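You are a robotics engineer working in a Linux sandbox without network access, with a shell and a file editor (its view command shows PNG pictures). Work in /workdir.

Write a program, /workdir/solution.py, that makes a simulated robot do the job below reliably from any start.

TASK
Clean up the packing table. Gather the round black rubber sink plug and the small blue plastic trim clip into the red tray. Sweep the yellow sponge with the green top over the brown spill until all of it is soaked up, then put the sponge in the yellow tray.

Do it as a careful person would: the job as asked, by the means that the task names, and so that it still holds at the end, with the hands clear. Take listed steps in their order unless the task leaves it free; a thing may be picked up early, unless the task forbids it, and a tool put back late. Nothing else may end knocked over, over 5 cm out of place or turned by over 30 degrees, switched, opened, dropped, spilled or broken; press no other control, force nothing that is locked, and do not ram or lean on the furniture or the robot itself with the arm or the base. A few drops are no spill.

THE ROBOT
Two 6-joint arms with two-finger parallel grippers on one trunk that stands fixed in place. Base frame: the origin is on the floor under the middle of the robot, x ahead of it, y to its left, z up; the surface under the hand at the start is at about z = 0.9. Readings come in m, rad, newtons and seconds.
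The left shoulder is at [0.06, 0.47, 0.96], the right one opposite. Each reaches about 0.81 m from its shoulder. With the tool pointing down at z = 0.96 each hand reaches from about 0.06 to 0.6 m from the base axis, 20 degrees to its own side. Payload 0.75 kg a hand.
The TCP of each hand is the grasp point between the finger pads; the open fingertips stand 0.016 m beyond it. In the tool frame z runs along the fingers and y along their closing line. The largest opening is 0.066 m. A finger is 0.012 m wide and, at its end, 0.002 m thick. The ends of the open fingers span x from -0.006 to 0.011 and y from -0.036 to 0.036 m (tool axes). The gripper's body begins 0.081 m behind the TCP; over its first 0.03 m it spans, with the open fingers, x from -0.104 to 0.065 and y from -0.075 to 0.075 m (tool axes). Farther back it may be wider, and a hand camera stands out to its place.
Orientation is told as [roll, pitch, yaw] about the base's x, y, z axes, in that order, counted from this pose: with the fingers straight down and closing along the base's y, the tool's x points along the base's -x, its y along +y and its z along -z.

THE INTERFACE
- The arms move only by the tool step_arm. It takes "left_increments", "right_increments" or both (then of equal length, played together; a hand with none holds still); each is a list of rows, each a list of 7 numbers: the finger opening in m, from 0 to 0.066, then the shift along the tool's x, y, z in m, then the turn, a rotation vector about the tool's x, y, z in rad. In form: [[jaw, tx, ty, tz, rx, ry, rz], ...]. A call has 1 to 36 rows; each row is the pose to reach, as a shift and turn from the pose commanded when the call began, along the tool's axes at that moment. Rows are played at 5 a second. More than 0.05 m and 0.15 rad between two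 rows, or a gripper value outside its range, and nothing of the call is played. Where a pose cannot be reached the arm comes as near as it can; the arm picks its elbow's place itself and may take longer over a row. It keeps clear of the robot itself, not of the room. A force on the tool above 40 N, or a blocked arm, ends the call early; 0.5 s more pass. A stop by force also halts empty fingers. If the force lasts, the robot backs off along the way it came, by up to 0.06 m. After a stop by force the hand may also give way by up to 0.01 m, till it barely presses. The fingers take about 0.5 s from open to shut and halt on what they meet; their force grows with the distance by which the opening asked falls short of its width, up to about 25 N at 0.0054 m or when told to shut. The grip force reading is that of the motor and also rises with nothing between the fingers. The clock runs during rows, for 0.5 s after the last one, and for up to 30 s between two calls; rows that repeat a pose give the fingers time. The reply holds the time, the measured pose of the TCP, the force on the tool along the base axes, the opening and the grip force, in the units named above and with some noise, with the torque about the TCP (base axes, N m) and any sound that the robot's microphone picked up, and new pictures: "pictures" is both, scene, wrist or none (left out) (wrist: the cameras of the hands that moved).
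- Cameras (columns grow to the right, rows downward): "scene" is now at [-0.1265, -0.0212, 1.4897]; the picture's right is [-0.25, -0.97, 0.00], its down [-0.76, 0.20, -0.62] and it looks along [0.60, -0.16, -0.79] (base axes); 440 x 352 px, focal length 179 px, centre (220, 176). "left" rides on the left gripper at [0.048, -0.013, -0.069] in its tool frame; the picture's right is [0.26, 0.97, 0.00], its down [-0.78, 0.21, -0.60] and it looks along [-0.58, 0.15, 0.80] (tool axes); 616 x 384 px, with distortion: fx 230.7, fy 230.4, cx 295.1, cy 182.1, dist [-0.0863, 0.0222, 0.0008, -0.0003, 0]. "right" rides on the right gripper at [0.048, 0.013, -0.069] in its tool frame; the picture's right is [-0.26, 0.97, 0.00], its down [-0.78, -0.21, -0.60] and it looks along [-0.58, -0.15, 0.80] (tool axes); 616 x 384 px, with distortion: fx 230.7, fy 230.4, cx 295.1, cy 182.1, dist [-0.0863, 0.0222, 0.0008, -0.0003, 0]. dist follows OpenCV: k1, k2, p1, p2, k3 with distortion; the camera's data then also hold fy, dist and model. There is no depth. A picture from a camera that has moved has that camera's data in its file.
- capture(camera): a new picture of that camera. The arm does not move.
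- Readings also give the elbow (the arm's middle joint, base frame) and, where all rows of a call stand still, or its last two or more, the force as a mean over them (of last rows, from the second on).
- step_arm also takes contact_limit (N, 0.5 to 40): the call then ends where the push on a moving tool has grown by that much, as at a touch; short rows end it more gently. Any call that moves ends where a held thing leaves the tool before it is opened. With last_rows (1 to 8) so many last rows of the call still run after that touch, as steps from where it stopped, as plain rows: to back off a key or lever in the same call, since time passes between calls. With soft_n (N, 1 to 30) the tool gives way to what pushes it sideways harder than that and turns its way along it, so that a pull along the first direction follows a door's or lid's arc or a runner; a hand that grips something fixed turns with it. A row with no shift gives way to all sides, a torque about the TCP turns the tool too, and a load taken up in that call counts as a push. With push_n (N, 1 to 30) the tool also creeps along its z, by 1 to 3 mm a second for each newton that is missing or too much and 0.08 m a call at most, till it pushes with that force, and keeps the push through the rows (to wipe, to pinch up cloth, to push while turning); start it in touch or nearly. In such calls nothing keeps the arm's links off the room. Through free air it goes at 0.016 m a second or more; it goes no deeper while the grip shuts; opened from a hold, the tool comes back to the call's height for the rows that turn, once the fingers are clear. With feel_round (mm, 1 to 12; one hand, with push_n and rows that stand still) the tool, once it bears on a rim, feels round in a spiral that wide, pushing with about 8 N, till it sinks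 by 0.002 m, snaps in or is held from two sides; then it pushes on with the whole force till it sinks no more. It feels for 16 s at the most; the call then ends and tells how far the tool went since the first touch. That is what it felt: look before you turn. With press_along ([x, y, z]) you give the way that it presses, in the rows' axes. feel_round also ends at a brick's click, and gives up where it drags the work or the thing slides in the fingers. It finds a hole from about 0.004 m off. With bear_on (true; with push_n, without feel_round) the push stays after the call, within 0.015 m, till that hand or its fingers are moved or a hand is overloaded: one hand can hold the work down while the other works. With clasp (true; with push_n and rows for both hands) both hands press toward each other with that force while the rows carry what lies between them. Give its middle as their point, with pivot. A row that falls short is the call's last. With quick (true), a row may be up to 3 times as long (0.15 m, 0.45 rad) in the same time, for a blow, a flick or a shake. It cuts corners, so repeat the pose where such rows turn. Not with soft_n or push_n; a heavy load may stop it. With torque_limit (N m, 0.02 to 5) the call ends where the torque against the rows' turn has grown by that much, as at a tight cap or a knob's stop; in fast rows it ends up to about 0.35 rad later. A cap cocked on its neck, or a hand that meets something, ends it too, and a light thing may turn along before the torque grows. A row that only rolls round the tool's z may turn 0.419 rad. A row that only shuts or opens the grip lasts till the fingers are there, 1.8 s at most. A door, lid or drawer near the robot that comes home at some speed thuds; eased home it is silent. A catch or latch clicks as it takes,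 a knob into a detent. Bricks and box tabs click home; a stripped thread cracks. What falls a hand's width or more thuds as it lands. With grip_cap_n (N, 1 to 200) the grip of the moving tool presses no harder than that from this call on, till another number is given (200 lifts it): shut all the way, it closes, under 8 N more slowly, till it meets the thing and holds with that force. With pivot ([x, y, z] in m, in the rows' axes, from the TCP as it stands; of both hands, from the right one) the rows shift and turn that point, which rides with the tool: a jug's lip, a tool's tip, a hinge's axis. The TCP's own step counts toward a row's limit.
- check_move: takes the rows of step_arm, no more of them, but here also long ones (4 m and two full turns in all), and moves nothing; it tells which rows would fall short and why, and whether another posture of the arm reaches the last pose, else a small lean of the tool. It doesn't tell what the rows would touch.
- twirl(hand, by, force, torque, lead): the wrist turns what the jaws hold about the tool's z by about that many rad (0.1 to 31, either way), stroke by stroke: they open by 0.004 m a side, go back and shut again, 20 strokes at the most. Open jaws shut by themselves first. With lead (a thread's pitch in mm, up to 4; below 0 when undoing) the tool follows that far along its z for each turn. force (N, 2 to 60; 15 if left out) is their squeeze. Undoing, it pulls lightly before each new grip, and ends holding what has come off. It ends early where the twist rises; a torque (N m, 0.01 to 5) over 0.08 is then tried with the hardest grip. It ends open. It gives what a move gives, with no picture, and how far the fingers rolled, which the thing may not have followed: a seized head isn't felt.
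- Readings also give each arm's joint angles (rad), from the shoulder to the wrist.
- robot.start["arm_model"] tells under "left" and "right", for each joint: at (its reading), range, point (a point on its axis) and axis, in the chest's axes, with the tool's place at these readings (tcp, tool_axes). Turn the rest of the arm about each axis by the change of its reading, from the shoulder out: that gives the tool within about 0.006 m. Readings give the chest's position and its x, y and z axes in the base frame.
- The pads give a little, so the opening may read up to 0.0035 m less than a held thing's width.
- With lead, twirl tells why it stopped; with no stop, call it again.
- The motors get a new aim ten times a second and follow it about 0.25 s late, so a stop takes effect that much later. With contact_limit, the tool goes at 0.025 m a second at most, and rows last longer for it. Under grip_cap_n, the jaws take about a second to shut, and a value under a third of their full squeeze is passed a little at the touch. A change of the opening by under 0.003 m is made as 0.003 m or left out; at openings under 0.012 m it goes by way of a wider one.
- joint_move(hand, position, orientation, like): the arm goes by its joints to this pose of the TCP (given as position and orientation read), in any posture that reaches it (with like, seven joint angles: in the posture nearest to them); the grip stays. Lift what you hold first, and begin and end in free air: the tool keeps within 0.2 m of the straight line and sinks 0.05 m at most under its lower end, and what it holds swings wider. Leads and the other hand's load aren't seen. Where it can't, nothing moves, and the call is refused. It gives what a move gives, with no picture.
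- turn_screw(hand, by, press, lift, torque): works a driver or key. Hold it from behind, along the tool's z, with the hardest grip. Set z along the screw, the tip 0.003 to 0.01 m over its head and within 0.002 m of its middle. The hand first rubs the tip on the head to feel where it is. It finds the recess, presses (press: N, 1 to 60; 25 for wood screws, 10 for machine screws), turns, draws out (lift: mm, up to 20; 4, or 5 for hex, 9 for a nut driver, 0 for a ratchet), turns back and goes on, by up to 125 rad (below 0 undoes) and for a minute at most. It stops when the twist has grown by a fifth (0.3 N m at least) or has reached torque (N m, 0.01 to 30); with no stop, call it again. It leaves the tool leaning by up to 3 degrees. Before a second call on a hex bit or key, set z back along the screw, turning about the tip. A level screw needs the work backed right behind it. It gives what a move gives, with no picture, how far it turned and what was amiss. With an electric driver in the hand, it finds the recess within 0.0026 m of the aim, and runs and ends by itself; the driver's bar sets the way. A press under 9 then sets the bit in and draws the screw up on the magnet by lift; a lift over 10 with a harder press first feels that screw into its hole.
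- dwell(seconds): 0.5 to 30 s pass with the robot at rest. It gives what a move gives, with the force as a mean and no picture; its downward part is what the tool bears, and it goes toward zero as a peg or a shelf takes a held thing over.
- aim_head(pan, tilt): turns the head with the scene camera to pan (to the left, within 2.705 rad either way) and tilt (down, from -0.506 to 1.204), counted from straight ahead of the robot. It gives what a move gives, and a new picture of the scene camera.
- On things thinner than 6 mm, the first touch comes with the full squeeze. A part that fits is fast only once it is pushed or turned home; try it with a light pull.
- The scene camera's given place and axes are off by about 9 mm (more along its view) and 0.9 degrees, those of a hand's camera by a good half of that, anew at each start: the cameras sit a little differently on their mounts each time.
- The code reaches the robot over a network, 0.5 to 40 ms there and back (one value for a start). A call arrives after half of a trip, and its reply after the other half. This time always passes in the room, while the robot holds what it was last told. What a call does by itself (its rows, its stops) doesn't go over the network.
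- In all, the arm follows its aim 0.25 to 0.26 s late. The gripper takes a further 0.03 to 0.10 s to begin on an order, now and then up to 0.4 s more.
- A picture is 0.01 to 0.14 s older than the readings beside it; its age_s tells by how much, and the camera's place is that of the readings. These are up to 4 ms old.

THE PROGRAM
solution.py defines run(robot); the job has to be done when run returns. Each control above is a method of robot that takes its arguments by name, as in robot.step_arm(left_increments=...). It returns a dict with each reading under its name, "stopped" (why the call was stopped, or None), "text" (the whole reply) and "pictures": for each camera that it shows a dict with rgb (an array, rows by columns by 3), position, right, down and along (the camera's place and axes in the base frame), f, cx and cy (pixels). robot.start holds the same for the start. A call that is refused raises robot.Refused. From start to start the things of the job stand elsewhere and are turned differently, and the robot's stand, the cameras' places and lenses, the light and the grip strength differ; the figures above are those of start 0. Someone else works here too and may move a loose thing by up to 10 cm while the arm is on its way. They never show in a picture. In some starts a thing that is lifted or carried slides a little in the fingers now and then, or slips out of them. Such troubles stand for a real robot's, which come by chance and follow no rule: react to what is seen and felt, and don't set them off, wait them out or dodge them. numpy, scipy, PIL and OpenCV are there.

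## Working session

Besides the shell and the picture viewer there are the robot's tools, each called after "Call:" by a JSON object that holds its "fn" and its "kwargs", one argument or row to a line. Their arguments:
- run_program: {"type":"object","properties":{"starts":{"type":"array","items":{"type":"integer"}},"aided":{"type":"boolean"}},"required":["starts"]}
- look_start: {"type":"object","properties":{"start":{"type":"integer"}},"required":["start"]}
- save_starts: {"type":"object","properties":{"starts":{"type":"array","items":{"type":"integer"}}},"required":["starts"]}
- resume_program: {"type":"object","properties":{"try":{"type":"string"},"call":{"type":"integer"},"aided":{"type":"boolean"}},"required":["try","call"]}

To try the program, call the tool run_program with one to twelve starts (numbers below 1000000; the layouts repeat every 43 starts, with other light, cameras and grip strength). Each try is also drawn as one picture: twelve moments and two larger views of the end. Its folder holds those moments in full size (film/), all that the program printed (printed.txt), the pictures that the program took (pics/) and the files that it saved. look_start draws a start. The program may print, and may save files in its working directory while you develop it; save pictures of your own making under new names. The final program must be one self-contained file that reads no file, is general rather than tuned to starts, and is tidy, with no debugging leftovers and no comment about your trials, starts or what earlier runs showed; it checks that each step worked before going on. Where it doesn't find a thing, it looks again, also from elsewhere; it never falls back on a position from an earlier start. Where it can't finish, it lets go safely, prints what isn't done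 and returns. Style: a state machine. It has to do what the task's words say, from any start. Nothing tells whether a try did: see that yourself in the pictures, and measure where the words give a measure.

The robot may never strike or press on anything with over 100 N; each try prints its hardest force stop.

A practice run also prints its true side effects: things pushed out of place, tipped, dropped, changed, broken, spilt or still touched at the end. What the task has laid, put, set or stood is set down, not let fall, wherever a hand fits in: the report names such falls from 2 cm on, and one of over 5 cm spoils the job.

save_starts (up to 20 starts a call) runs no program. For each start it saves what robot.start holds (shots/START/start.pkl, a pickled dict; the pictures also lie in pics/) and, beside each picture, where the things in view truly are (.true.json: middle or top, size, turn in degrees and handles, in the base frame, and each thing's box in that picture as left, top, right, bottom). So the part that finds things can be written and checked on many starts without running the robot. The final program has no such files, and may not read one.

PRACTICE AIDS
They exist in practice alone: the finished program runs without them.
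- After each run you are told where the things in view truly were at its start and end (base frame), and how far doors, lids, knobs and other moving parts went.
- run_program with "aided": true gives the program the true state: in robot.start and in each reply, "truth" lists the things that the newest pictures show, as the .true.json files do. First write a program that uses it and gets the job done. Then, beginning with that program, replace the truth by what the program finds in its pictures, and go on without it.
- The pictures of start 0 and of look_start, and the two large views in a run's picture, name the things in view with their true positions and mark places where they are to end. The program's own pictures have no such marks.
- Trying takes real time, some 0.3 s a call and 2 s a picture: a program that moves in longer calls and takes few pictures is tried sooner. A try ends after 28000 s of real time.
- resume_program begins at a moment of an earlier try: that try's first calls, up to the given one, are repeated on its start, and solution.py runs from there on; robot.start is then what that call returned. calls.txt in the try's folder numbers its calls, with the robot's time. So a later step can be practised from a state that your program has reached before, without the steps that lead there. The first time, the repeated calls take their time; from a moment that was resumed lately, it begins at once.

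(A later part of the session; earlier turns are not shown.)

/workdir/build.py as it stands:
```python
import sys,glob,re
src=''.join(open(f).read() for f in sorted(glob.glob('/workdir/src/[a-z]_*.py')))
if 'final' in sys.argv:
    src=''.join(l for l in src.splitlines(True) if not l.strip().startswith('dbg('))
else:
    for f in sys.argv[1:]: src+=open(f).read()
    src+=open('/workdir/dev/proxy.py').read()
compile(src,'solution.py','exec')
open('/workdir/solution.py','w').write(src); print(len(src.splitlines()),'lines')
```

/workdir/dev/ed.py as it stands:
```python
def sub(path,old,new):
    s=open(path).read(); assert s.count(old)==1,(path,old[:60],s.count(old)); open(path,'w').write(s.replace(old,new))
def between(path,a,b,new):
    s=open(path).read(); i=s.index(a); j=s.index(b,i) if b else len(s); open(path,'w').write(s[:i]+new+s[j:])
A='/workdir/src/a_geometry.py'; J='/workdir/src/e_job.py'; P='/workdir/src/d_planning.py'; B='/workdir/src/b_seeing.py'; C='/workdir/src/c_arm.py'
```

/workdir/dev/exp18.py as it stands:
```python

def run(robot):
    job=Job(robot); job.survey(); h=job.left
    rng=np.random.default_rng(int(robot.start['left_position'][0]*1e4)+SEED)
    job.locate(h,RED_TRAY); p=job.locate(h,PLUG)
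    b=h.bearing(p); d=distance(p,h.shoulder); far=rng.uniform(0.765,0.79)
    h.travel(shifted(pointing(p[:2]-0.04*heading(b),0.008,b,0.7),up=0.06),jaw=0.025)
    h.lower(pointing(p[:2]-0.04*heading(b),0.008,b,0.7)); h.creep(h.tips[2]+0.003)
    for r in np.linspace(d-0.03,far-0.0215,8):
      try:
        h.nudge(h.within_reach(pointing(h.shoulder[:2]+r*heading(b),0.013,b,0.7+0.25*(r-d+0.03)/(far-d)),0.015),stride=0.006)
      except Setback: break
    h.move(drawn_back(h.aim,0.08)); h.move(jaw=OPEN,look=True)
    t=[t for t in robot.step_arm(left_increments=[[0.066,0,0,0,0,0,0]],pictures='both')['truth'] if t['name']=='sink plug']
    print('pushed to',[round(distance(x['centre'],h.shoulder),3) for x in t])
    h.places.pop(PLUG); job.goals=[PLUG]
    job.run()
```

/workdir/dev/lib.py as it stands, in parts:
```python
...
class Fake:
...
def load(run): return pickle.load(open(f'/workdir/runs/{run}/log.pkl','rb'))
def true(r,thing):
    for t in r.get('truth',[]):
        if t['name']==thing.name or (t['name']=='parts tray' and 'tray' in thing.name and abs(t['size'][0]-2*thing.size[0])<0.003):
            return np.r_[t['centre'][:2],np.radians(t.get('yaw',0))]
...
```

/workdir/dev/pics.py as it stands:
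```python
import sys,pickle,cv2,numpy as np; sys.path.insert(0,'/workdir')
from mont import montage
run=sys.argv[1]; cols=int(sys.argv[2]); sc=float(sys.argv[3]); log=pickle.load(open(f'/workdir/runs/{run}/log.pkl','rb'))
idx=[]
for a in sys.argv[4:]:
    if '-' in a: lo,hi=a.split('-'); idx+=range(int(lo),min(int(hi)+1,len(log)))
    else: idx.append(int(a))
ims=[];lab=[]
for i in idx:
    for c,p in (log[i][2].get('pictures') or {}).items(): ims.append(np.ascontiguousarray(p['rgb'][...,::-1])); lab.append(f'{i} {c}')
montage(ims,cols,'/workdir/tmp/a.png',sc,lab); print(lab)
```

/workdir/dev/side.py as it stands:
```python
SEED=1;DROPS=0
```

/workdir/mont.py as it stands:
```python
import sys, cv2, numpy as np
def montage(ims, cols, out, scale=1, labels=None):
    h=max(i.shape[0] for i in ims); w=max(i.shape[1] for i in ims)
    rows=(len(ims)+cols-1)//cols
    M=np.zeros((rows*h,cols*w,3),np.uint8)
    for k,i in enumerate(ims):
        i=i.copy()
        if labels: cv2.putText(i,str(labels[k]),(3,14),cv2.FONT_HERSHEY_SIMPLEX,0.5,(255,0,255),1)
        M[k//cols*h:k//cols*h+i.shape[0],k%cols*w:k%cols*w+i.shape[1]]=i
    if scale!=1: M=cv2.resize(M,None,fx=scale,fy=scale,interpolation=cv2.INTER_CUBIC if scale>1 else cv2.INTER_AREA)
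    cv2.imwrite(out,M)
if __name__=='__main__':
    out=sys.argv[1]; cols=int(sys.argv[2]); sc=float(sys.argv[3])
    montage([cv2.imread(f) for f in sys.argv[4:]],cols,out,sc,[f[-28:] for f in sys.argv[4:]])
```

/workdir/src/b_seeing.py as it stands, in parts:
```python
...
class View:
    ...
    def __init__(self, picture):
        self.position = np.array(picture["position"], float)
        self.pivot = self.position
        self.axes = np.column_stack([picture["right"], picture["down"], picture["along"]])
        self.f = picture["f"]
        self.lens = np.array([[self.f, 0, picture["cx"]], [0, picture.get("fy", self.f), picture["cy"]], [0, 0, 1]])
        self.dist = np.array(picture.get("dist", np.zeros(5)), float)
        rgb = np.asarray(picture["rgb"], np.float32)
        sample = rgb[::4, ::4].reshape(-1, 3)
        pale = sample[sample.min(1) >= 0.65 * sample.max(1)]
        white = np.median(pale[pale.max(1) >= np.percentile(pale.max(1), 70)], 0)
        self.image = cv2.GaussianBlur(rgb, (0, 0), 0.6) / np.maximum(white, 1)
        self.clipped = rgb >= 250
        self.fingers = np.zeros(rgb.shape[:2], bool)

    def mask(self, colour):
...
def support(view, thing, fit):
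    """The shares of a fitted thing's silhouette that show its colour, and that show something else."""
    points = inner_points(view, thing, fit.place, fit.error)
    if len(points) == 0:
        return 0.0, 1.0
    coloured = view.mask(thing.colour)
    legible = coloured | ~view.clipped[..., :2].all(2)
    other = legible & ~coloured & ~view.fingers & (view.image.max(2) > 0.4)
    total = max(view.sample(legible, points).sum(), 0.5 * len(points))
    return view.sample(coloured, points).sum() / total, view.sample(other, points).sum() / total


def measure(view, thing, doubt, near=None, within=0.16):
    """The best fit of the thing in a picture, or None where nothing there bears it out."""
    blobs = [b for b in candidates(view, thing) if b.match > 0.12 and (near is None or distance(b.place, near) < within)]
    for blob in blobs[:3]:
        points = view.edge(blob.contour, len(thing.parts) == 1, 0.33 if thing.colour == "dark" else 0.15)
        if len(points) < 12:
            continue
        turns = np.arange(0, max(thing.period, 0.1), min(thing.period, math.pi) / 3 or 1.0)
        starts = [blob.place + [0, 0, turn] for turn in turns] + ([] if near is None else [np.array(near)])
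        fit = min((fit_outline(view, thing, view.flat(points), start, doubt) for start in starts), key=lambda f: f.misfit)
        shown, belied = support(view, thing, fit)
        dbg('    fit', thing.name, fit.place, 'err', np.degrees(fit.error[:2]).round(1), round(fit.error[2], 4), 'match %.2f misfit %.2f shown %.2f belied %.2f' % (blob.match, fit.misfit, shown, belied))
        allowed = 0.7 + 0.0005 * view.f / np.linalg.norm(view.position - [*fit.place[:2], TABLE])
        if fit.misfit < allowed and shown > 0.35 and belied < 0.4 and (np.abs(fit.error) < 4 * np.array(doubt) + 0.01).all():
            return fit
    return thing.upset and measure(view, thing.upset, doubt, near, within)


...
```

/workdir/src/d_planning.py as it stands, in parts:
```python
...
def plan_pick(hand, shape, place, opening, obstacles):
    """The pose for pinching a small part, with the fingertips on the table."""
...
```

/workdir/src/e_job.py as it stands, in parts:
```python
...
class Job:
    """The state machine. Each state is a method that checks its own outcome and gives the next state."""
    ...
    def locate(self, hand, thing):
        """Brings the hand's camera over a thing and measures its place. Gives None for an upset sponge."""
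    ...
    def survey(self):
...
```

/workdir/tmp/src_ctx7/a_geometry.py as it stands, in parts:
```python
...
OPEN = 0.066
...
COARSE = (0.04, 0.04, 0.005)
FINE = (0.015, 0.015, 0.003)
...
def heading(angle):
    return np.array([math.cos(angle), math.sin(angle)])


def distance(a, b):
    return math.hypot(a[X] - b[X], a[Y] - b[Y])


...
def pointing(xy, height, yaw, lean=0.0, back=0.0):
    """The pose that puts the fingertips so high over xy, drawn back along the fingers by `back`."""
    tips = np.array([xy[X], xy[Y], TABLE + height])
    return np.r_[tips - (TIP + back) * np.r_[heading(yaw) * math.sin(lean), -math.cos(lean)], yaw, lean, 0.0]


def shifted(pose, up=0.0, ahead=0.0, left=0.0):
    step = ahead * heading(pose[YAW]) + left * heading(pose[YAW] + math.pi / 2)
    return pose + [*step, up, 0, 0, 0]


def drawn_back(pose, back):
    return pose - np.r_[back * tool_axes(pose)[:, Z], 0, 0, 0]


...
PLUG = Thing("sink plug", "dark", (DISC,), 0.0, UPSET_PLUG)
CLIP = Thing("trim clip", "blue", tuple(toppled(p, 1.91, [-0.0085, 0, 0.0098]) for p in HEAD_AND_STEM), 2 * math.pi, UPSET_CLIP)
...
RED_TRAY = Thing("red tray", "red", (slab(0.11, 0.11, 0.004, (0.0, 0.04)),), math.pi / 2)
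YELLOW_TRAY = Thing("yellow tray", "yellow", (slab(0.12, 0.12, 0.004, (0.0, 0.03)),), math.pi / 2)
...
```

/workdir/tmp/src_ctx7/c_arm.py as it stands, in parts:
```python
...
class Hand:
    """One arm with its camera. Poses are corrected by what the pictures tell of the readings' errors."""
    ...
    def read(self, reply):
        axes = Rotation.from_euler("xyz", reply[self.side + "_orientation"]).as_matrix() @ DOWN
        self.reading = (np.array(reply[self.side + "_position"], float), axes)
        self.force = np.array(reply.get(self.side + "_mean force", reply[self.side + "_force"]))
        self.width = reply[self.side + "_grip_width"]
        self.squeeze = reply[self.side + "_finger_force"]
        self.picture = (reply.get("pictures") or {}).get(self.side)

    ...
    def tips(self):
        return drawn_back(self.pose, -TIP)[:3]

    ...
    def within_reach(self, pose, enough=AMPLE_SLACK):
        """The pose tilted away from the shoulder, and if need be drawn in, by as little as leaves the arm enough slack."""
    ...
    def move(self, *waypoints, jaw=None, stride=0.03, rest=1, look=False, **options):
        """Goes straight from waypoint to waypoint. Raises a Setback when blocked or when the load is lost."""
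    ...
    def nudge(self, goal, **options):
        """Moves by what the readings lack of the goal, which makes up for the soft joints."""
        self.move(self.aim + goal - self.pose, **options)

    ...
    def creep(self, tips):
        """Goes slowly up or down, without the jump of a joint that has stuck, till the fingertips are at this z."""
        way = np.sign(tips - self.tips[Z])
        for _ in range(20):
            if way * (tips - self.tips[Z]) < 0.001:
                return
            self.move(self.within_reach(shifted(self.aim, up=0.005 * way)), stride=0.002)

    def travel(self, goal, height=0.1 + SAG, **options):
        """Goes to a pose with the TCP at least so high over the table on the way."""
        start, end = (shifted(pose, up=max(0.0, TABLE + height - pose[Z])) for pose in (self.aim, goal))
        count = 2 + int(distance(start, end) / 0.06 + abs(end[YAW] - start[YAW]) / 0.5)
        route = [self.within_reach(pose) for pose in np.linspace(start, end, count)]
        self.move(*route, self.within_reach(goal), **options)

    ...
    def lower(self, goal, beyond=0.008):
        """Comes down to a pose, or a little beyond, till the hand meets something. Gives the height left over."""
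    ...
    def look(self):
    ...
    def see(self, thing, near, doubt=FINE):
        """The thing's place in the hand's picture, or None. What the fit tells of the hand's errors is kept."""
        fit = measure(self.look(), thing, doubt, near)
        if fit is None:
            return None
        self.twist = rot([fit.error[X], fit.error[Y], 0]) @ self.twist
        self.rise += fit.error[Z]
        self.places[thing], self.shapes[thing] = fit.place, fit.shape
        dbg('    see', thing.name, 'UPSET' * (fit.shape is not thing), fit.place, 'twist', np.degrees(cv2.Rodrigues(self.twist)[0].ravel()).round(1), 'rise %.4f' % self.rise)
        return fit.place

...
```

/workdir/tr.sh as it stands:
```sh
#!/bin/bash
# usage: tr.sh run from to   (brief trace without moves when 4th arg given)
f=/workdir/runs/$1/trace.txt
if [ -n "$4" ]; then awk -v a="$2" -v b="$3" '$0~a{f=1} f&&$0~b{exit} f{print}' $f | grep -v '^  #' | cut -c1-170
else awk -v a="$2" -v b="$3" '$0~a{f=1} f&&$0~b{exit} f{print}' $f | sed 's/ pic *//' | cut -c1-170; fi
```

Call:
{"fn": "run_program", "kwargs": {
  "starts": [64,107,43,150],
  "aided": true
}}

```text
start 64: the program ran to its end; ended at 114 s after 68 calls; force stops 0; side effects: none; picture: runs/053_start64/film.png
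truly, at the start (base frame, m): trim clip middle [0.38, 0.125, 0.909], turned -7.0 degrees; parts tray middle [0.488, 0.161, 0.92], turned -89.0 degrees; sink plug middle [0.538, -0.017, 0.91], turned 109.0 degrees; sponge middle [0.432, -0.273, 0.916]; parts tray middle [0.562, -0.161, 0.915], turned -98.0 degrees; brake pad box middle [0.38, -0.45, 0.937], turned -86.0 degrees
truly, at the end (base frame, m): trim clip middle [0.38, 0.125, 0.909], turned -7.0 degrees; parts tray middle [0.488, 0.156, 0.92], turned -89.0 degrees; sink plug middle [0.502, 0.142, 0.914], turned 120.0 degrees; sponge middle [0.432, -0.273, 0.916]; parts tray middle [0.562, -0.161, 0.915], turned -98.0 degrees; brake pad box middle [0.38, -0.45, 0.937], turned -86.0 degrees; fuel filter box middle [0.38, -0.63, 0.97], turned -98.0 degrees
truly, parts that move: top packing table drawer slides from 0 (shut) to 336 (open) mm: 0 at the start, 0 to 0 on the way, 0 at the end
pushed to [0.693]
The job is done.

start 107: the program ran to its end; ended at 449 s after 148 calls; force stops 0; side effects: none; picture: runs/053_start107/film.png
truly, at the start (base frame, m): trim clip middle [0.38, 0.125, 0.909], turned -7.0 degrees; parts tray middle [0.488, 0.161, 0.92], turned -89.0 degrees; sink plug middle [0.538, -0.017, 0.91], turned 109.0 degrees; sponge middle [0.432, -0.273, 0.916]; parts tray middle [0.562, -0.161, 0.915], turned -98.0 degrees; brake pad box middle [0.38, -0.45, 0.937], turned -86.0 degrees
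truly, at the end (base frame, m): parts tray middle [0.488, 0.161, 0.92], turned -89.0 degrees; sink plug middle [0.604, -0.081, 0.91], turned 110.0 degrees; sponge middle [0.432, -0.273, 0.916]; parts tray middle [0.565, -0.16, 0.915], turned -98.0 degrees; brake pad box middle [0.38, -0.45, 0.937], turned -86.0 degrees; fuel filter box middle [0.38, -0.63, 0.97], turned -98.0 degrees
truly, parts that move: top packing table drawer slides from 0 (shut) to 336 (open) mm: 0 at the start, 0 to 0 on the way, 0 at the end
pushed to [0.776]
PICK_PART: the sink plug is not where it was
PICK_PART: the sink plug is not where it was
PICK_PART: the sink plug is not where it was
PICK_PART: the sink plug is not where it was
PICK_PART: the sink plug is not where it was
PICK_PART: the sink plug is not where it was
PICK_PART: the sink plug is not where it was
PICK_PART: the sink plug is not where it was
PICK_PART: the sink plug is not where it was
PICK_PART: the sink plug is not where it was
PICK_PART: the sink plug is not where it was
PICK_PART: the sink plug is not where it was
Not done: putting away the sink plug

start 43: the program ran to its end; ended at 438 s after 137 calls; force stops 0; side effects: none; picture: runs/053_start43/film.png
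truly, at the start (base frame, m): parts tray middle [0.317, 0.02, 0.92], turned 177.0 degrees; sink plug middle [0.507, 0.098, 0.91], turned 132.0 degrees; sponge middle [0.404, -0.312, 0.916]; parts tray middle [0.637, -0.13, 0.915], turned -99.0 degrees; brake pad box middle [0.38, -0.45, 0.937], turned -86.0 degrees
truly, at the end (base frame, m): parts tray middle [0.317, 0.02, 0.92], turned 177.0 degrees; sink plug middle [0.671, -0.034, 0.91], turned 156.0 degrees; sponge middle [0.404, -0.312, 0.916]; parts tray middle [0.637, -0.13, 0.915], turned -99.0 degrees; brake pad box middle [0.38, -0.45, 0.937], turned -86.0 degrees; fuel filter box middle [0.38, -0.63, 0.97], turned -98.0 degrees
truly, parts that move: top packing table drawer slides from 0 (shut) to 336 (open) mm: 0 at the start, 0 to 0 on the way, 0 at the end
pushed to [0.792]
PICK_PART: the sink plug is not where it was
PICK_PART: the sink plug is not where it was
PICK_PART: the sink plug is not where it was
PICK_PART: the sink plug is not where it was
PICK_PART: the sink plug is not where it was
PICK_PART: the sink plug is not where it was
PICK_PART: the sink plug is not where it was
PICK_PART: the sink plug is not where it was
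PICK_PART: the sink plug is not where it was
PICK_PART: the sink plug is not where it was
PICK_PART: the sink plug is not where it was
PICK_PART: the sink plug is not where it was
Not done: putting away the sink plug

start 150: the program ran to its end; ended at 446 s after 146 calls; force stops 0; side effects: none; picture: runs/053_start150/film.png
truly, at the start (base frame, m): trim clip middle [0.38, 0.125, 0.909], turned -7.0 degrees; parts tray middle [0.488, 0.161, 0.92], turned -89.0 degrees; sink plug middle [0.538, -0.017, 0.91], turned 109.0 degrees; sponge middle [0.432, -0.273, 0.916]; parts tray middle [0.562, -0.161, 0.915], turned -98.0 degrees; brake pad box middle [0.38, -0.45, 0.937], turned -86.0 degrees
truly, at the end (base frame, m): trim clip middle [0.38, 0.125, 0.909], turned -7.0 degrees; parts tray middle [0.488, 0.161, 0.92], turned -89.0 degrees; sink plug middle [0.604, -0.082, 0.91], turned 112.0 degrees; sponge middle [0.432, -0.273, 0.916]; parts tray middle [0.562, -0.161, 0.915], turned -98.0 degrees; brake pad box middle [0.38, -0.45, 0.937], turned -86.0 degrees; fuel filter box middle [0.38, -0.63, 0.97], turned -98.0 degrees
truly, parts that move: top packing table drawer slides from 0 (shut) to 336 (open) mm: 0 at the start, 0 to 0 on the way, 0 at the end; scanner clear key slides from 0 (shut) to 4 (open) mm: -0 at the start, -0 to -0 on the way, -0 at the end
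pushed to [0.775]
PICK_PART: the sink plug is not where it was
PICK_PART: the sink plug is not where it was
PICK_PART: the sink plug is not where it was
PICK_PART: the sink plug is not where it was
PICK_PART: the sink plug is not where it was
PICK_PART: the sink plug is not where it was
PICK_PART: the sink plug is not where it was
PICK_PART: the sink plug is not where it was
PICK_PART: the sink plug is not where it was
PICK_PART: the sink plug is not where it was
PICK_PART: the sink plug is not where it was
PICK_PART: the sink plug is not where it was
Not done: putting away the sink plug
```

```bash
cd /workdir; ./tr.sh 053_start43 'STATE FIND_PART' 'zzzz' | head -42 | cut -c1-170 | grep -v calib; python3 dev/pics.py 053_start43 2 1.0 36-42
```

```text
STATE FIND_PART
  #36 l t=67.3 n=21 p=[0.3096, 0.0483, 1.0708] o=[0.045, -0.068, -1.037] F=[-9.61, 17.64, -9.87] w=0.066 ff=0.1
    fit red tray [ 0.3177  0.0186 -0.0574] err [-0.2 -0.1] -0.0025 match 0.95 misfit 0.29 shown 1.00 belied 0.00
    see red tray  [ 0.3177  0.0186 -0.0574] twist [-1.8  1.  -0. ] rise 0.0035
    in tray? sink plug [0.2381 0.0302 0.    ] 0.36 beyond 0.0424
    in tray? sink plug [ 0.1551 -0.1046  0.    ] 0.12 beyond 0.1991
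  #37 l t=71.3 n=16 p=[0.5915, 0.0375, 0.9892] o=[0.073, -0.798, -0.74] F=[-7.8, 6.1, 0.2] w=0.066 ff=0.1
    fit sink plug [ 0.6792 -0.0402 -0.132 ] err [-0.9 -2.2] -0.0012 match 0.87 misfit 0.53 shown 0.97 belied 0.03
    see sink plug  [ 0.6792 -0.0402 -0.132 ] twist [-2.8 -1.2 -0.1] rise 0.0023
  #38 l t=76.9 n=25 p=[0.2223, 0.4679, 1.1163] o=[0.038, 0.04, -0.496] F=[8.01, -1.77, 5.91] w=0.066 ff=0.0
  #39 r t=81.3 n=19 p=[0.5643, -0.1883, 1.0646] o=[0.014, -0.452, 0.506] F=[-18.78, -11.4, -8.38] w=0.066 ff=0.1
    fit yellow tray [ 0.6453 -0.1341  1.3537] err [-0.5 -2.2] 0.0066 match 0.78 misfit 0.16 shown 0.93 belied 0.07
    see yellow tray  [ 0.6453 -0.1341  1.3537] twist [-0.5 -2.2  0. ] rise 0.0066
  #40 r t=83.4 n=7 p=[0.5941, -0.1015, 1.0112] o=[0.049, -0.658, 0.571] F=[5.8, 3.8, 7.3] w=0.066 ff=0.1
    fit sink plug [ 0.6844 -0.0362 -0.0301] err [ 0.2 -1.2] 0.0005 match 0.88 misfit 0.55 shown 0.90 belied 0.09
    see sink plug  [ 0.6844 -0.0362 -0.0301] twist [-0.3 -3.5 -0. ] rise 0.0072
STATE PICK_PART
    choose: slack 0.0090 room -0.0180 cost 0.0153
  #41 r t=85.6 n=7 p=[0.6208, -0.0818, 0.9595] o=[0.08, -0.876, 0.538] F=[5.3, 1.9, 5.9] w=0.066 ff=0.1
    fit sink plug [ 0.6972 -0.0197 -0.3318] err [2.9 0.7] 0.002 match 0.64 misfit 1.87 shown 0.74 belied 0.25
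    fit sink plug [ 0.6944 -0.0237  4.1729] err [ 2.2 -1.8] 0.0069 match 0.71 misfit 2.13 shown 0.89 belied 0.10
SETBACK the sink plug is not where it was
  #42 r t=87.1 n=3 p=[0.6196, -0.0822, 0.9695] o=[0.077, -0.838, 0.543] F=[-7.3, -5.4, -7.4] w=0.066 ff=0.1
STATE FIND_PART
  #43 r t=92.7 n=25 p=[0.2215, -0.4705, 1.1312] o=[0.049, 0.04, 0.499] F=[8.78, 0.78, 7.46] w=0.066 ff=0.1
  #44 l t=97.4 n=21 p=[0.2993, 0.0538, 1.0736] o=[0.025, -0.054, -1.049] F=[-9.04, 16.9, -9.88] w=0.066 ff=0.1
    fit red tray [0.3252 0.0199 1.505 ] err [ 1.6 -0.5] 0.0012 match 0.94 misfit 0.42 shown 1.00 belied 0.00
    see red tray  [0.3252 0.0199 1.505 ] twist [-1.1 -1.6 -0.1] rise 0.0035
    in tray? sink plug [ 0.1507 -0.5769  0.    ] 0.45 beyond 0.4817
  #45 l t=101.3 n=16 p=[0.5853, 0.0366, 0.988] o=[0.016, -0.773, -0.703] F=[-10.9, 7.8, -0.4] w=0.066 ff=0.0
    fit sink plug [ 0.6802 -0.039  -0.0999] err [-1.1 -0.8] -0.0022 match 0.93 misfit 0.51 shown 0.97 belied 0.03
    see sink plug  [ 0.6802 -0.039  -0.0999] twist [-2.2 -2.4 -0.1] rise 0.0013
  #46 l t=107.0 n=25 p=[0.223, 0.4677, 1.118] o=[0.021, 0.058, -0.494] F=[8.08, -1.85, 5.87] w=0.066 ff=0.0
  #47 r t=111.4 n=19 p=[0.5577, -0.1858, 1.059] o=[0.045, -0.402, 0.499] F=[-20.09, -11.8, -9.95] w=0.066 ff=0.0
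    fit yellow tray [ 0.6468 -0.1362  2.9329] err [-0.6  0.7] -0.0016 match 0.92 misfit 0.15 shown 0.95 belied 0.05
    see yellow tray  [ 0.6468 -0.1362  2.9329] twist [-0.8 -2.8  0. ] rise 0.0056
  #48 r t=113.4 n=7 p=[0.5935, -0.0997, 1.0145] o=[0.059, -0.656, 0.567] F=[5.1, 2.2, 7.6] w=0.066 ff=0.0
    fit sink plug [ 0.6842 -0.0379 -0.1271] err [ 0.  -1.1] 0.0003 match 0.91 misfit 0.60 shown 0.91 belied 0.08
['36 left', '37 left', '39 right', '40 right', '41 right']
```

View /workdir/tmp/a.png

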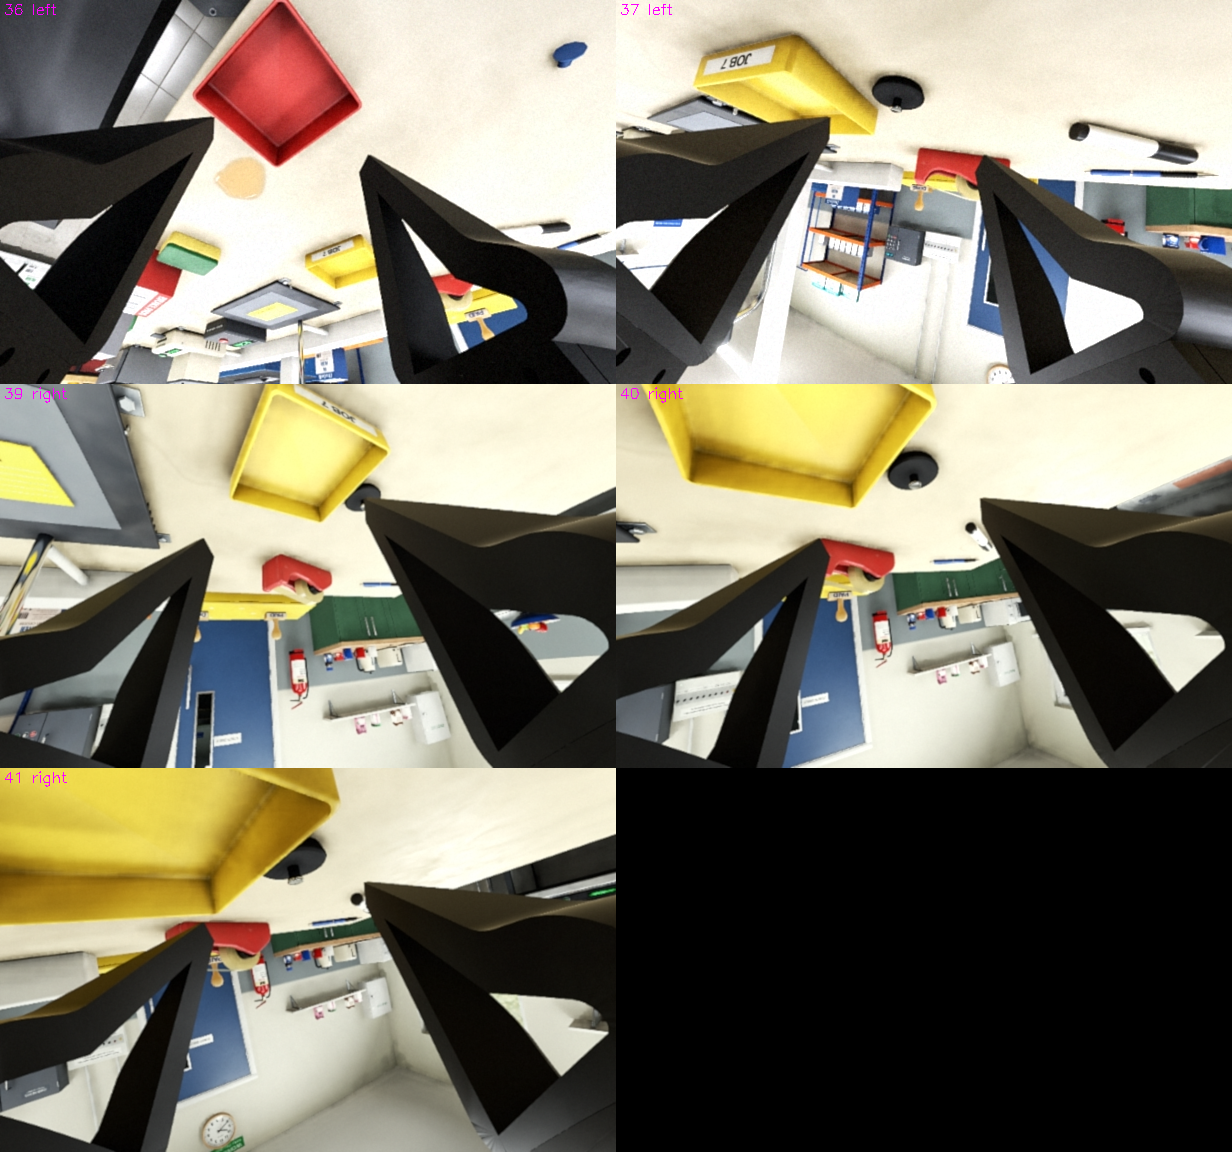

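```bash
cd /workdir; sed -i 's/self\.fingers/self.hidden/g; s/view\.fingers/view.hidden/g' src/*.py; python3 - <<'E'
exec(open('/workdir/dev/ed.py').read())
sub(C,'''        fit = measure(self.look(), thing, doubt, near)
        if fit is None:
            return None
''','''        view = self.look()
        fit = measure(view, thing, doubt, near)
        if fit is None and thing in (PLUG, CLIP):  # It may lie partly behind a tray.
            view.hidden |= view.mask("red") | view.mask("yellow")
            fit = measure(view, thing, doubt, near)
        if fit is None:
            return None
''')
E
cat > tmp/t2.py <<'E'
exec(open('/workdir/dev/lib.py').read())
dbg=print
for run,side,seq in (('053_start43','right',[(39,YELLOW_TRAY),(40,PLUG),(41,PLUG)]),('047_start48','left',[(99,RED_TRAY),(101,RED_TRAY),(101,CLIP),(105,CLIP),(102,CLIP)])):
    log=load(run); h=Hand(Fake(log),side)
    for i,th in seq:
        h.read(log[i][2]); print(run,i,th.name,true(log[i][2],th)); h.see(th,None if th is not PLUG else [0.68,-0.04,0],COARSE if 'tray' in th.name else FINE)
log=load('053_start107'); h=Hand(Fake(log),'right')
idx=[i for i,(n,k,r) in enumerate(log) if 'right' in (r.get('pictures') or {}) and i>10][:3]
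for i,th in zip(idx,(YELLOW_TRAY,PLUG,PLUG)):
    h.read(log[i][2]); print(i,true(log[i][2],th)); h.see(th,None if th is not PLUG else [0.6,-0.08,0],COARSE if 'tray' in th.name else FINE)
h.twist=np.eye(3); h.rise=0
for p,t in (([0.629,-0.058],[0.562,-0.161,-1.71]),([0.604,-0.081],[0.562,-0.161,-1.71]),([0.65,-0.03],[0.562,-0.161,-1.71]),([0.65,-0.03],[0.637,-0.13,-1.72])):
    print(p,plan_pick(h,PLUG,np.r_[p,0],OPEN,{YELLOW_TRAY:np.array(t)}))
E
python3 tmp/t2.py | grep -v calib
```

```text
053_start43 39 yellow tray [ 0.637  -0.13   -1.7279]
    fit yellow tray [ 0.6446 -0.1336  2.9226] err [-0.4 -2.2] 0.0063 match 0.78 misfit 0.16 shown 0.93 belied 0.07
    see yellow tray  [ 0.6446 -0.1336  2.9226] twist [-0.4 -2.2  0. ] rise 0.0063
053_start43 40 sink plug [ 0.671  -0.034   2.7227]
    fit sink plug [ 0.6842 -0.036  -0.0306] err [ 0.2 -1.3] 0.0008 match 0.88 misfit 0.56 shown 0.90 belied 0.09
    see sink plug  [ 0.6842 -0.036  -0.0306] twist [-0.2 -3.5 -0. ] rise 0.0071
053_start43 41 sink plug [ 0.671  -0.034   2.7227]
    fit sink plug [ 0.6971 -0.0196 -0.3314] err [2.9 0.6] 0.002 match 0.64 misfit 1.88 shown 0.74 belied 0.25
    fit sink plug [ 0.6941 -0.0237  4.1778] err [ 2.2 -1.8] 0.0069 match 0.71 misfit 2.17 shown 0.89 belied 0.10
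    fit sink plug [ 0.6859 -0.032   0.2395] err [0. 1.] 0.0013 match 0.64 misfit 0.23 shown 0.60 belied 0.01
    see sink plug  [ 0.6859 -0.032   0.2395] twist [-0.2 -2.5 -0. ] rise 0.0083
047_start48 99 red tray [ 0.39    0.139  -1.7802]
    fit red tray [0.3993 0.1406 1.3563] err [ 0.6 -2.8] 0.0045 match 0.87 misfit 0.29 shown 0.79 belied 0.10
    see red tray  [0.3993 0.1406 1.3563] twist [ 0.6 -2.8  0. ] rise 0.0045
047_start48 101 red tray [ 0.39    0.139  -1.7802]
    fit red tray [0.3944 0.1353 1.36  ] err [-0.7  0.2] -0.0014 match 0.96 misfit 0.29 shown 0.91 belied 0.01
    see red tray  [0.3944 0.1353 1.36  ] twist [-0.1 -2.7  0. ] rise 0.0031
047_start48 101 trim clip [ 0.382   0.21   -1.9199]
    fit trim clip [0.3913 0.2126 4.3756] err [ 1.4 -0.4] 0.0037 match 0.54 misfit 0.70 shown 0.49 belied 0.36
    see trim clip  [0.3913 0.2126 4.3756] twist [ 1.3 -3.1 -0. ] rise 0.0068
047_start48 105 trim clip [ 0.382   0.21   -1.9199]
    fit trim clip [0.387  0.223  6.1486] err [0.2 1.1] 0.001 match 0.27 misfit 0.78 shown 0.24 belied 0.58
    fit trim clip [ 0.3898  0.2005 -0.5851] err [-4.   0.3] -0.0014 match 0.26 misfit 1.98 shown 0.17 belied 0.69
    fit trim clip [ 0.3903  0.213  10.6484] err [-0.4  0.2] 0.0006 match 0.27 misfit 0.19 shown 0.27 belied 0.05
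    fit trim clip [ 0.39    0.1992 -0.134 ] err [-4.3  0.3] -0.0016 match 0.26 misfit 1.65 shown 0.17 belied 0.11
047_start48 102 trim clip [ 0.382   0.21   -1.9199]
39 [ 0.562  -0.162  -1.7104]
    fit yellow tray [ 0.5725 -0.163   2.9723] err [ 2.8 -0.1] 0.0063 match 0.90 misfit 0.22 shown 0.97 belied 0.03
    see yellow tray  [ 0.5725 -0.163   2.9723] twist [ 2.8 -0.1  0. ] rise 0.0063
40 [ 0.603 -0.084  1.885]
    fit sink plug [ 0.6144 -0.0712  0.0304] err [1.8 0.3] 0.0027 match 0.69 misfit 1.06 shown 0.65 belied 0.31
    see sink plug  [ 0.6144 -0.0712  0.0304] twist [ 4.6  0.2 -0. ] rise 0.0090
41 [ 0.603 -0.084  1.885]
    fit sink plug [ 0.6052 -0.0675  0.0476] err [0.2 0.8] -0.0002 match 0.45 misfit 8.19 shown 0.33 belied 0.66
    fit sink plug [ 0.6126 -0.0547  4.7307] err [-0.1 -0.1] 0.0093 match 0.73 misfit 1.30 shown 0.71 belied 0.27
    fit sink plug [ 0.6026 -0.0715  0.0629] err [-0.3  1. ] -0.0021 match 0.45 misfit 0.23 shown 0.31 belied 0.06
    fit sink plug [ 0.5907 -0.0903  8.1717] err [-0.8 -0. ] -0.0039 match 0.73 misfit 0.93 shown 0.20 belied 0.05
    choose: slack 0.0238 room -0.0003 cost 0.0067
[0.629, -0.058] [ 0.6237 -0.0619  0.9162  0.6266  0.675   0.    ]
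    choose: slack 0.0350 room -0.0077 cost 0.0077
[0.604, -0.081] [ 0.6011 -0.0869  0.9162  1.1207  0.675   0.    ]
    choose: slack 0.0131 room -0.0016 cost 0.0080
[0.65, -0.03] [ 0.6438 -0.0346  0.9155  0.6407  0.8     0.    ]
    choose: slack 0.0254 room -0.0157 cost 0.0088
[0.65, -0.03] [ 0.6434 -0.0349  0.9149  0.6407  0.875   0.    ]
```

```bash
cd /workdir; python3 - <<'E'
exec(open('/workdir/dev/ed.py').read())
sub(C,'''        view = self.look()
        fit = measure(view, thing, doubt, near)
        if fit is None and thing in (PLUG, CLIP):  # It may lie partly behind a tray.
            view.hidden |= view.mask("red") | view.mask("yellow")
            fit = measure(view, thing, doubt, near)
        if fit is None:
''','''        view, fit = self.look(), None
        if thing in (PLUG, CLIP):  # It may lie partly behind a tray.
            view.hidden |= view.mask("red") | view.mask("yellow")
            fit = measure(view, thing, doubt, near)
        fit = fit or measure(self.look(), thing, doubt, near)
        if fit is None:
''')
sub(B,"shown > 0.35 and belied < 0.4","shown > 0.25 + belied / 4 and belied < 0.4")
E
python3 tmp/t2.py | grep -v calib | head -32; python3 build.py dev/side.py dev/exp18.py
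```

```text
053_start43 39 yellow tray [ 0.637  -0.13   -1.7279]
    fit yellow tray [ 0.6446 -0.1336  2.9226] err [-0.4 -2.2] 0.0063 match 0.78 misfit 0.16 shown 0.93 belied 0.07
    see yellow tray  [ 0.6446 -0.1336  2.9226] twist [-0.4 -2.2  0. ] rise 0.0063
053_start43 40 sink plug [ 0.671  -0.034   2.7227]
    fit sink plug [ 0.6845 -0.0365  0.0591] err [ 0.1 -1.6] 0.0003 match 0.88 misfit 0.46 shown 0.90 belied 0.07
    see sink plug  [ 0.6845 -0.0365  0.0591] twist [-0.3 -3.7 -0. ] rise 0.0065
053_start43 41 sink plug [ 0.671  -0.034   2.7227]
    fit sink plug [ 0.6857 -0.0324  0.5041] err [0.1 1.1] 0.0015 match 0.63 misfit 0.23 shown 0.60 belied 0.01
    see sink plug  [ 0.6857 -0.0324  0.5041] twist [-0.2 -2.6 -0. ] rise 0.0080
047_start48 99 red tray [ 0.39    0.139  -1.7802]
    fit red tray [0.3993 0.1406 1.3563] err [ 0.6 -2.8] 0.0045 match 0.87 misfit 0.29 shown 0.79 belied 0.10
    see red tray  [0.3993 0.1406 1.3563] twist [ 0.6 -2.8  0. ] rise 0.0045
047_start48 101 red tray [ 0.39    0.139  -1.7802]
    fit red tray [0.3944 0.1353 1.36  ] err [-0.7  0.2] -0.0014 match 0.96 misfit 0.29 shown 0.91 belied 0.01
    see red tray  [0.3944 0.1353 1.36  ] twist [-0.1 -2.7  0. ] rise 0.0031
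047_start48 101 trim clip [ 0.382   0.21   -1.9199]
    fit trim clip [0.3911 0.2124 4.3705] err [ 1.5 -0.5] 0.0013 match 0.54 misfit 0.56 shown 0.48 belied 0.22
    see trim clip  [0.3911 0.2124 4.3705] twist [ 1.4 -3.2 -0. ] rise 0.0044
047_start48 105 trim clip [ 0.382   0.21   -1.9199]
    fit trim clip [ 0.39    0.2124 10.6501] err [-0.4  0.2] 0.0006 match 0.27 misfit 0.18 shown 0.26 belied 0.05
    fit trim clip [ 0.3895  0.198  -0.5724] err [-4.5  0.4] -0.0016 match 0.26 misfit 1.69 shown 0.17 belied 0.11
    fit trim clip [ 0.3892  0.2115 10.6554] err [-0.5  0.1] -0.0005 match 0.27 misfit 0.35 shown 0.25 belied 0.61
    fit trim clip [ 0.3892  0.1993 -0.4996] err [-4.1  0.5] -0.0015 match 0.26 misfit 1.81 shown 0.17 belied 0.69
047_start48 102 trim clip [ 0.382   0.21   -1.9199]
39 [ 0.562  -0.162  -1.7104]
    fit yellow tray [ 0.5725 -0.163   2.9723] err [ 2.8 -0.1] 0.0063 match 0.90 misfit 0.22 shown 0.97 belied 0.03
    see yellow tray  [ 0.5725 -0.163   2.9723] twist [ 2.8 -0.1  0. ] rise 0.0063
40 [ 0.603 -0.084  1.885]
    fit sink plug [ 0.6103 -0.0771  0.0085] err [0.9 0.4] -0.0009 match 0.68 misfit 0.25 shown 0.61 belied 0.09
    see sink plug  [ 0.6103 -0.0771  0.0085] twist [ 3.6  0.3 -0. ] rise 0.0054
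41 [ 0.603 -0.084  1.885]
    fit sink plug [ 0.6018 -0.0745  0.0192] err [-0.2  0.5] 0.0005 match 0.42 misfit 0.24 shown 0.30 belied 0.06
1497 lines
```

```bash
cd /workdir; cat > dev/exp18.py <<'E'

def run(robot):
    job=Job(robot); job.survey(); h=job.left
    rng=np.random.default_rng(int(robot.start['left_position'][0]*1e4)+SEED)
    job.locate(h,RED_TRAY); p=job.locate(h,PLUG)[:2]
    T=np.array([0.635,-0.052])+rng.uniform(0,0.015,2); b=math.atan2(*(T-p)[::-1]); d=distance(T,p)
    h.travel(shifted(pointing(p-0.04*heading(b),0.008,b,0.7),up=0.06),jaw=0.025)
    h.lower(pointing(p-0.04*heading(b),0.008,b,0.7)); h.creep(h.tips[2]+0.003)
    for r in np.linspace(-0.03,d-0.0215,9):
      try: h.nudge(h.within_reach(pointing(p+r*heading(b),0.011,b,0.7+0.25*(r+0.03)/d),0.015),stride=0.006)
      except Setback: break
    h.move(drawn_back(h.aim,0.08)); h.move(jaw=OPEN,look=True)
    t=[t for t in robot.step_arm(left_increments=[[0.066,0,0,0,0,0,0]],pictures='both')['truth'] if t['name']=='sink plug']
    print('pushed to',[(x['centre'],round(distance(x['centre'],h.shoulder),3)) for x in t])
    h.places.pop(PLUG); job.goals=[PLUG]
    job.run()
E
python3 build.py dev/side.py dev/exp18.py
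```

```text
1496 lines
```

Call:
{"fn": "run_program", "kwargs": {
  "starts": [64,107,150],
  "aided": true
}}

```text
start 64: the program ran to its end; ended at 190 s after 109 calls; force stops 0; side effects: none; picture: runs/054_start64/film.png
truly, at the start (base frame, m): trim clip middle [0.38, 0.125, 0.909], turned -7.0 degrees; parts tray middle [0.488, 0.161, 0.92], turned -89.0 degrees; sink plug middle [0.538, -0.017, 0.91], turned 109.0 degrees; sponge middle [0.432, -0.273, 0.916]; parts tray middle [0.562, -0.161, 0.915], turned -98.0 degrees; brake pad box middle [0.38, -0.45, 0.937], turned -86.0 degrees
truly, at the end (base frame, m): trim clip middle [0.38, 0.125, 0.909], turned -7.0 degrees; parts tray middle [0.496, 0.153, 0.92], turned -88.0 degrees; sink plug middle [0.519, 0.13, 0.914], turned 109.0 degrees; sponge middle [0.432, -0.273, 0.916]; parts tray middle [0.56, -0.163, 0.915], turned -98.0 degrees; brake pad box middle [0.38, -0.45, 0.937], turned -86.0 degrees; fuel filter box middle [0.38, -0.63, 0.97], turned -98.0 degrees
truly, parts that move: top packing table drawer slides from 0 (shut) to 336 (open) mm: 0 at the start, 0 to 0 on the way, 0 at the end
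pushed to [([0.629, -0.04, 0.91], 0.764)]
PICK_PART: the sink plug is not where it was
The job is done.

start 107: the program ran to its end; ended at 166 s after 95 calls; force stops 0; side effects: empty tray was pushed out of place; picture: runs/054_start107/film.png
truly, at the start (base frame, m): trim clip middle [0.38, 0.125, 0.909], turned -7.0 degrees; parts tray middle [0.488, 0.161, 0.92], turned -89.0 degrees; sink plug middle [0.538, -0.017, 0.91], turned 109.0 degrees; sponge middle [0.432, -0.273, 0.916]; parts tray middle [0.562, -0.161, 0.915], turned -98.0 degrees; brake pad box middle [0.38, -0.45, 0.937], turned -86.0 degrees
truly, at the end (base frame, m): trim clip middle [0.38, 0.125, 0.909], turned -7.0 degrees; parts tray middle [0.494, 0.16, 0.92], turned -89.0 degrees; sink plug middle [0.503, 0.146, 0.914], turned 92.0 degrees; sponge middle [0.432, -0.273, 0.916]; parts tray middle [0.513, -0.147, 0.915], turned -93.0 degrees; brake pad box middle [0.38, -0.45, 0.937], turned -86.0 degrees; fuel filter box middle [0.38, -0.63, 0.97], turned -98.0 degrees
truly, parts that move: top packing table drawer slides from 0 (shut) to 336 (open) mm: 0 at the start, 0 to 0 on the way, 0 at the end
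pushed to [([0.631, -0.046, 0.91], 0.77)]
The job is done.

start 150: the program ran to its end; ended at 167 s after 95 calls; force stops 0; side effects: empty tray was pushed out of place; picture: runs/054_start150/film.png
truly, at the start (base frame, m): trim clip middle [0.38, 0.125, 0.909], turned -7.0 degrees; parts tray middle [0.488, 0.161, 0.92], turned -89.0 degrees; sink plug middle [0.538, -0.017, 0.91], turned 109.0 degrees; sponge middle [0.432, -0.273, 0.916]; parts tray middle [0.562, -0.161, 0.915], turned -98.0 degrees; brake pad box middle [0.38, -0.45, 0.937], turned -86.0 degrees
truly, at the end (base frame, m): trim clip middle [0.38, 0.125, 0.909], turned -7.0 degrees; parts tray middle [0.489, 0.16, 0.92], turned -89.0 degrees; sink plug middle [0.5, 0.149, 0.914], turned 89.0 degrees; sponge middle [0.432, -0.273, 0.916]; parts tray middle [0.494, -0.135, 0.915], turned -96.0 degrees; brake pad box middle [0.38, -0.45, 0.937], turned -86.0 degrees; fuel filter box middle [0.38, -0.63, 0.97], turned -98.0 degrees
truly, parts that move: top packing table drawer slides from 0 (shut) to 336 (open) mm: 0 at the start, 0 to 0 on the way, 0 at the end
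pushed to [([0.636, -0.053, 0.91], 0.778)]
The job is done.
```

```bash
cd /workdir; ./tr.sh 054_start150 'STATE PICK_PART' 'STATE SET_DOWN' | cut -c1-150 | grep -v "calib\|fit " | head -48; python3 - <<'E'
import pickle
log=pickle.load(open('/workdir/runs/054_start150/log.pkl','rb')); last=None
for i,(n,k,r) in enumerate(log[:70]):
    t=[(t['centre'],t.get('tilt')) for t in r.get('truth',[]) if t['name']=='parts tray' and abs(t['size'][0]-0.12)<0.003]
    if t!=last: print(i,t)
    last=t
E
```

```text
STATE PICK_PART
    choose: slack 0.0090 room 0.0001 cost 0.0132
  #41 r t=80.8 n=6 p=[0.5931, -0.0858, 0.978] o=[-0.01, -0.675, 0.628] F=[2.6, 1.1, 5.7] w=0.0659 ff=0.1
    see sink plug  [ 0.6418 -0.0443  0.1715] twist [ 2.9 -3.   0. ] rise 0.0012
    choose: slack 0.0117 room -0.0043 cost 0.0077
  #42 r t=82.4 n=4 p=[0.6129, -0.0651, 0.9441] o=[-0.002, -0.703, 0.628] F=[-20.7, -15.7, -2.7] w=0.0659 ff=0.0
    see sink plug  [ 0.6376 -0.0456  0.0376] twist [ 1.6 -1.5  0. ] rise 0.0035
  #43 r t=83.2 n=1 p=[0.613, -0.065, 0.9443] o=[-0.002, -0.703, 0.628] F=[-20.94, -15.62, -2.8] w=0.0659 ff=0.1
  #44 r t=84.4 n=3 p=[0.6304, -0.0516, 0.9332] o=[-0.007, -0.763, 0.637] F=[-19.93, -15.46, -0.81] w=0.0659 ff=0.1
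  #45 r t=85.5 n=3 p=[0.6322, -0.0495, 0.9238] o=[-0.012, -0.758, 0.641] F=[-21.14, -16.85, -0.37] w=0.0659 ff=0.1
  #46 r t=86.7 n=3 p=[0.6324, -0.0492, 0.9189] o=[-0.014, -0.752, 0.641] F=[-13.74, -10.43, 1.4] w=0.0659 ff=0.0
  #47 r t=87.8 n=3 p=[0.6327, -0.0493, 0.9164] o=[-0.012, -0.755, 0.643] F=[2.11, 0.97, 5.26] w=0.0659 ff=0.1
  #48 r t=88.9 n=3 p=[0.6332, -0.0488, 0.9162] o=[-0.012, -0.759, 0.642] F=[-0.95, -0.77, 6.9] w=0.0659 ff=0.1
  #49 r t=90.1 n=3 p=[0.6343, -0.0479, 0.9159] o=[-0.012, -0.772, 0.642] F=[10.32, 7.75, 12.8] w=0.0659 ff=0.1
  #50 r t=91.0 n=2 p=[0.6343, -0.0479, 0.9159] o=[-0.012, -0.77, 0.642] F=[-6.1, -4.9, 5.6] w=0.0659 ff=0.1
    lowered, off [ 0.0027  0.0021  0.0038  0.0036  0.0321 -0.002 ]
  #51 r t=93.4 n=3 p=[0.6347, -0.0482, 0.9161] o=[-0.018, -0.773, 0.646] F=[-1.08, -1.69, 6.37] w=0.0437 ff=13.1{'grip_cap_n': 15}  
  #52 r t=94.3 n=2 p=[0.6348, -0.0478, 0.921] o=[-0.007, -0.84, 0.637] F=[20.5, 16.0, 6.3] w=0.0439 ff=10.6{'grip_cap_n': 10}  
STATE SHIFT_PART
    choose: slack 0.0337 room -0.0031 cost 0.0564
  #53 r t=96.8 n=10 p=[0.5654, -0.0227, 0.918] o=[-0.03, -0.768, 0.646] F=[16.4, 11.4, 0.0] w=0.0439 ff=11.4
  #54 r t=98.0 n=3 p=[0.5645, -0.0229, 0.9181] o=[-0.031, -0.77, 0.649] F=[19.03, 14.38, 3.87] w=0.0439 ff=10.8
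  #55 r t=99.1 n=3 p=[0.5643, -0.0227, 0.9181] o=[-0.034, -0.775, 0.654] F=[16.3, 12.42, 6.1] w=0.0439 ff=10.7
  #56 r t=100.3 n=3 p=[0.5643, -0.0223, 0.918] o=[-0.037, -0.78, 0.658] F=[13.17, 9.75, 8.71] w=0.0439 ff=11.1
  #57 r t=101.4 n=3 p=[0.5643, -0.0213, 0.9182] o=[-0.038, -0.787, 0.662] F=[11.41, 7.75, 9.82] w=0.0439 ff=11.5
  #58 r t=102.3 n=2 p=[0.5642, -0.0212, 0.9182] o=[-0.038, -0.787, 0.662] F=[7.5, 5.1, 6.9] w=0.0439 ff=10.3
    lowered, off [ 0.0034 -0.0036  0.0021  0.0164  0.0141 -0.0207]
  #59 r t=104.5 n=3 p=[0.5648, -0.0214, 0.9191] o=[-0.047, -0.789, 0.665] F=[-2.21, -2.91, 0.7] w=0.0588 ff=0.1
  #60 r t=105.9 n=4 p=[0.5581, -0.0194, 0.9694] o=[-0.031, -0.723, 0.655] F=[0.2, 1.1, -7.2] w=0.0588 ff=0.0
  #61 r t=106.6 n=1 p=[0.5584, -0.0195, 0.9709] o=[-0.031, -0.723, 0.655] F=[0.48, 0.06, -7.64] w=0.0657 ff=0.0{'grip_cap_n': 200}  
STATE FIND_PART
  #62 r t=112.2 n=25 p=[0.2216, -0.4689, 1.1356] o=[0.007, 0.032, 0.501] F=[8.19, 1.44, 6.51] w=0.0657 ff=0.0
  #63 l t=116.1 n=17 p=[0.4635, 0.1908, 1.0834] o=[-0.058, -0.108, -0.6] F=[-17.26, 12.19, -11.54] w=0.0659 ff=0.1
    see red tray  [0.4968 0.1639 0.0062] twist [ 2.9 -2.1  0. ] rise 0.0067
    in tray? sink plug [ 0.7915 -0.569   0.    ] 0.39 beyond 0.6130
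  #64 l t=118.6 n=9 p=[0.5094, 0.0469, 1.0226] o=[-0.079, -0.522, -0.714] F=[-16.1, 14.8, -4.8] w=0.0659 ff=0.0
    see sink plug  [ 0.5778 -0.0313  0.4552] twist [ 1.8 -2.4  0. ] rise 0.0047
STATE PICK_PART
    choose: slack 0.0350 room 0.0112 cost 0.0085
  #65 l t=121.0 n=8 p=[0.5298, 0.0159, 0.9706] o=[-0.086, -0.85, -0.703] F=[4.2, -3.4, 6.3] w=0.0659 ff=0.1
    see sink plug  [ 0.5778 -0.0297  0.4047] twist [ 0.5 -2.8  0.1] rise -0.0004
    choose: slack 0.0350 room 0.0143 cost 0.0095
  #66 l t=123.0 n=6 p=[0.5396, -0.0094, 0.9435] o=[-0.061, -0.86, -0.477] F=[-16.2, 18.2, -1.5] w=0.0659 ff=0.0
    see sink plug  [ 0.5746 -0.027  -0.3482] twist [ 0.3 -3.2  0.1] rise -0.0004
  #67 l t=123.8 n=1 p=[0.5398, -0.0095, 0.9436] o=[-0.061, -0.86, -0.474] F=[-15.59, 17.65, -1.34] w=0.0659 ff=0.0
  #68 l t=125.2 n=4 p=[0.5684, -0.0218, 0.932] o=[-0.049, -0.859, -0.478] F=[-13.38, 14.29, 0.3] w=0.0659 ff=0.1
  #69 l t=126.4 n=3 p=[0.5695, -0.0227, 0.922] o=[-0.049, -0.855, -0.476] F=[-11.87, 14.37, 1.22] w=0.0659 ff=0.1
  #70 l t=127.6 n=3 p=[0.5699, -0.0232, 0.9212] o=[-0.049, -0.857, -0.477] F=[-3.6, 4.16, 4.11] w=0.0659 ff=0.1
0 [([0.562, -0.161, 0.915], 0)]
53 [([0.495, -0.135, 0.915], 0)]
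54 [([0.494, -0.136, 0.915], 0)]
57 [([0.494, -0.135, 0.916], 1)]
59 [([0.494, -0.135, 0.915], 0)]
```

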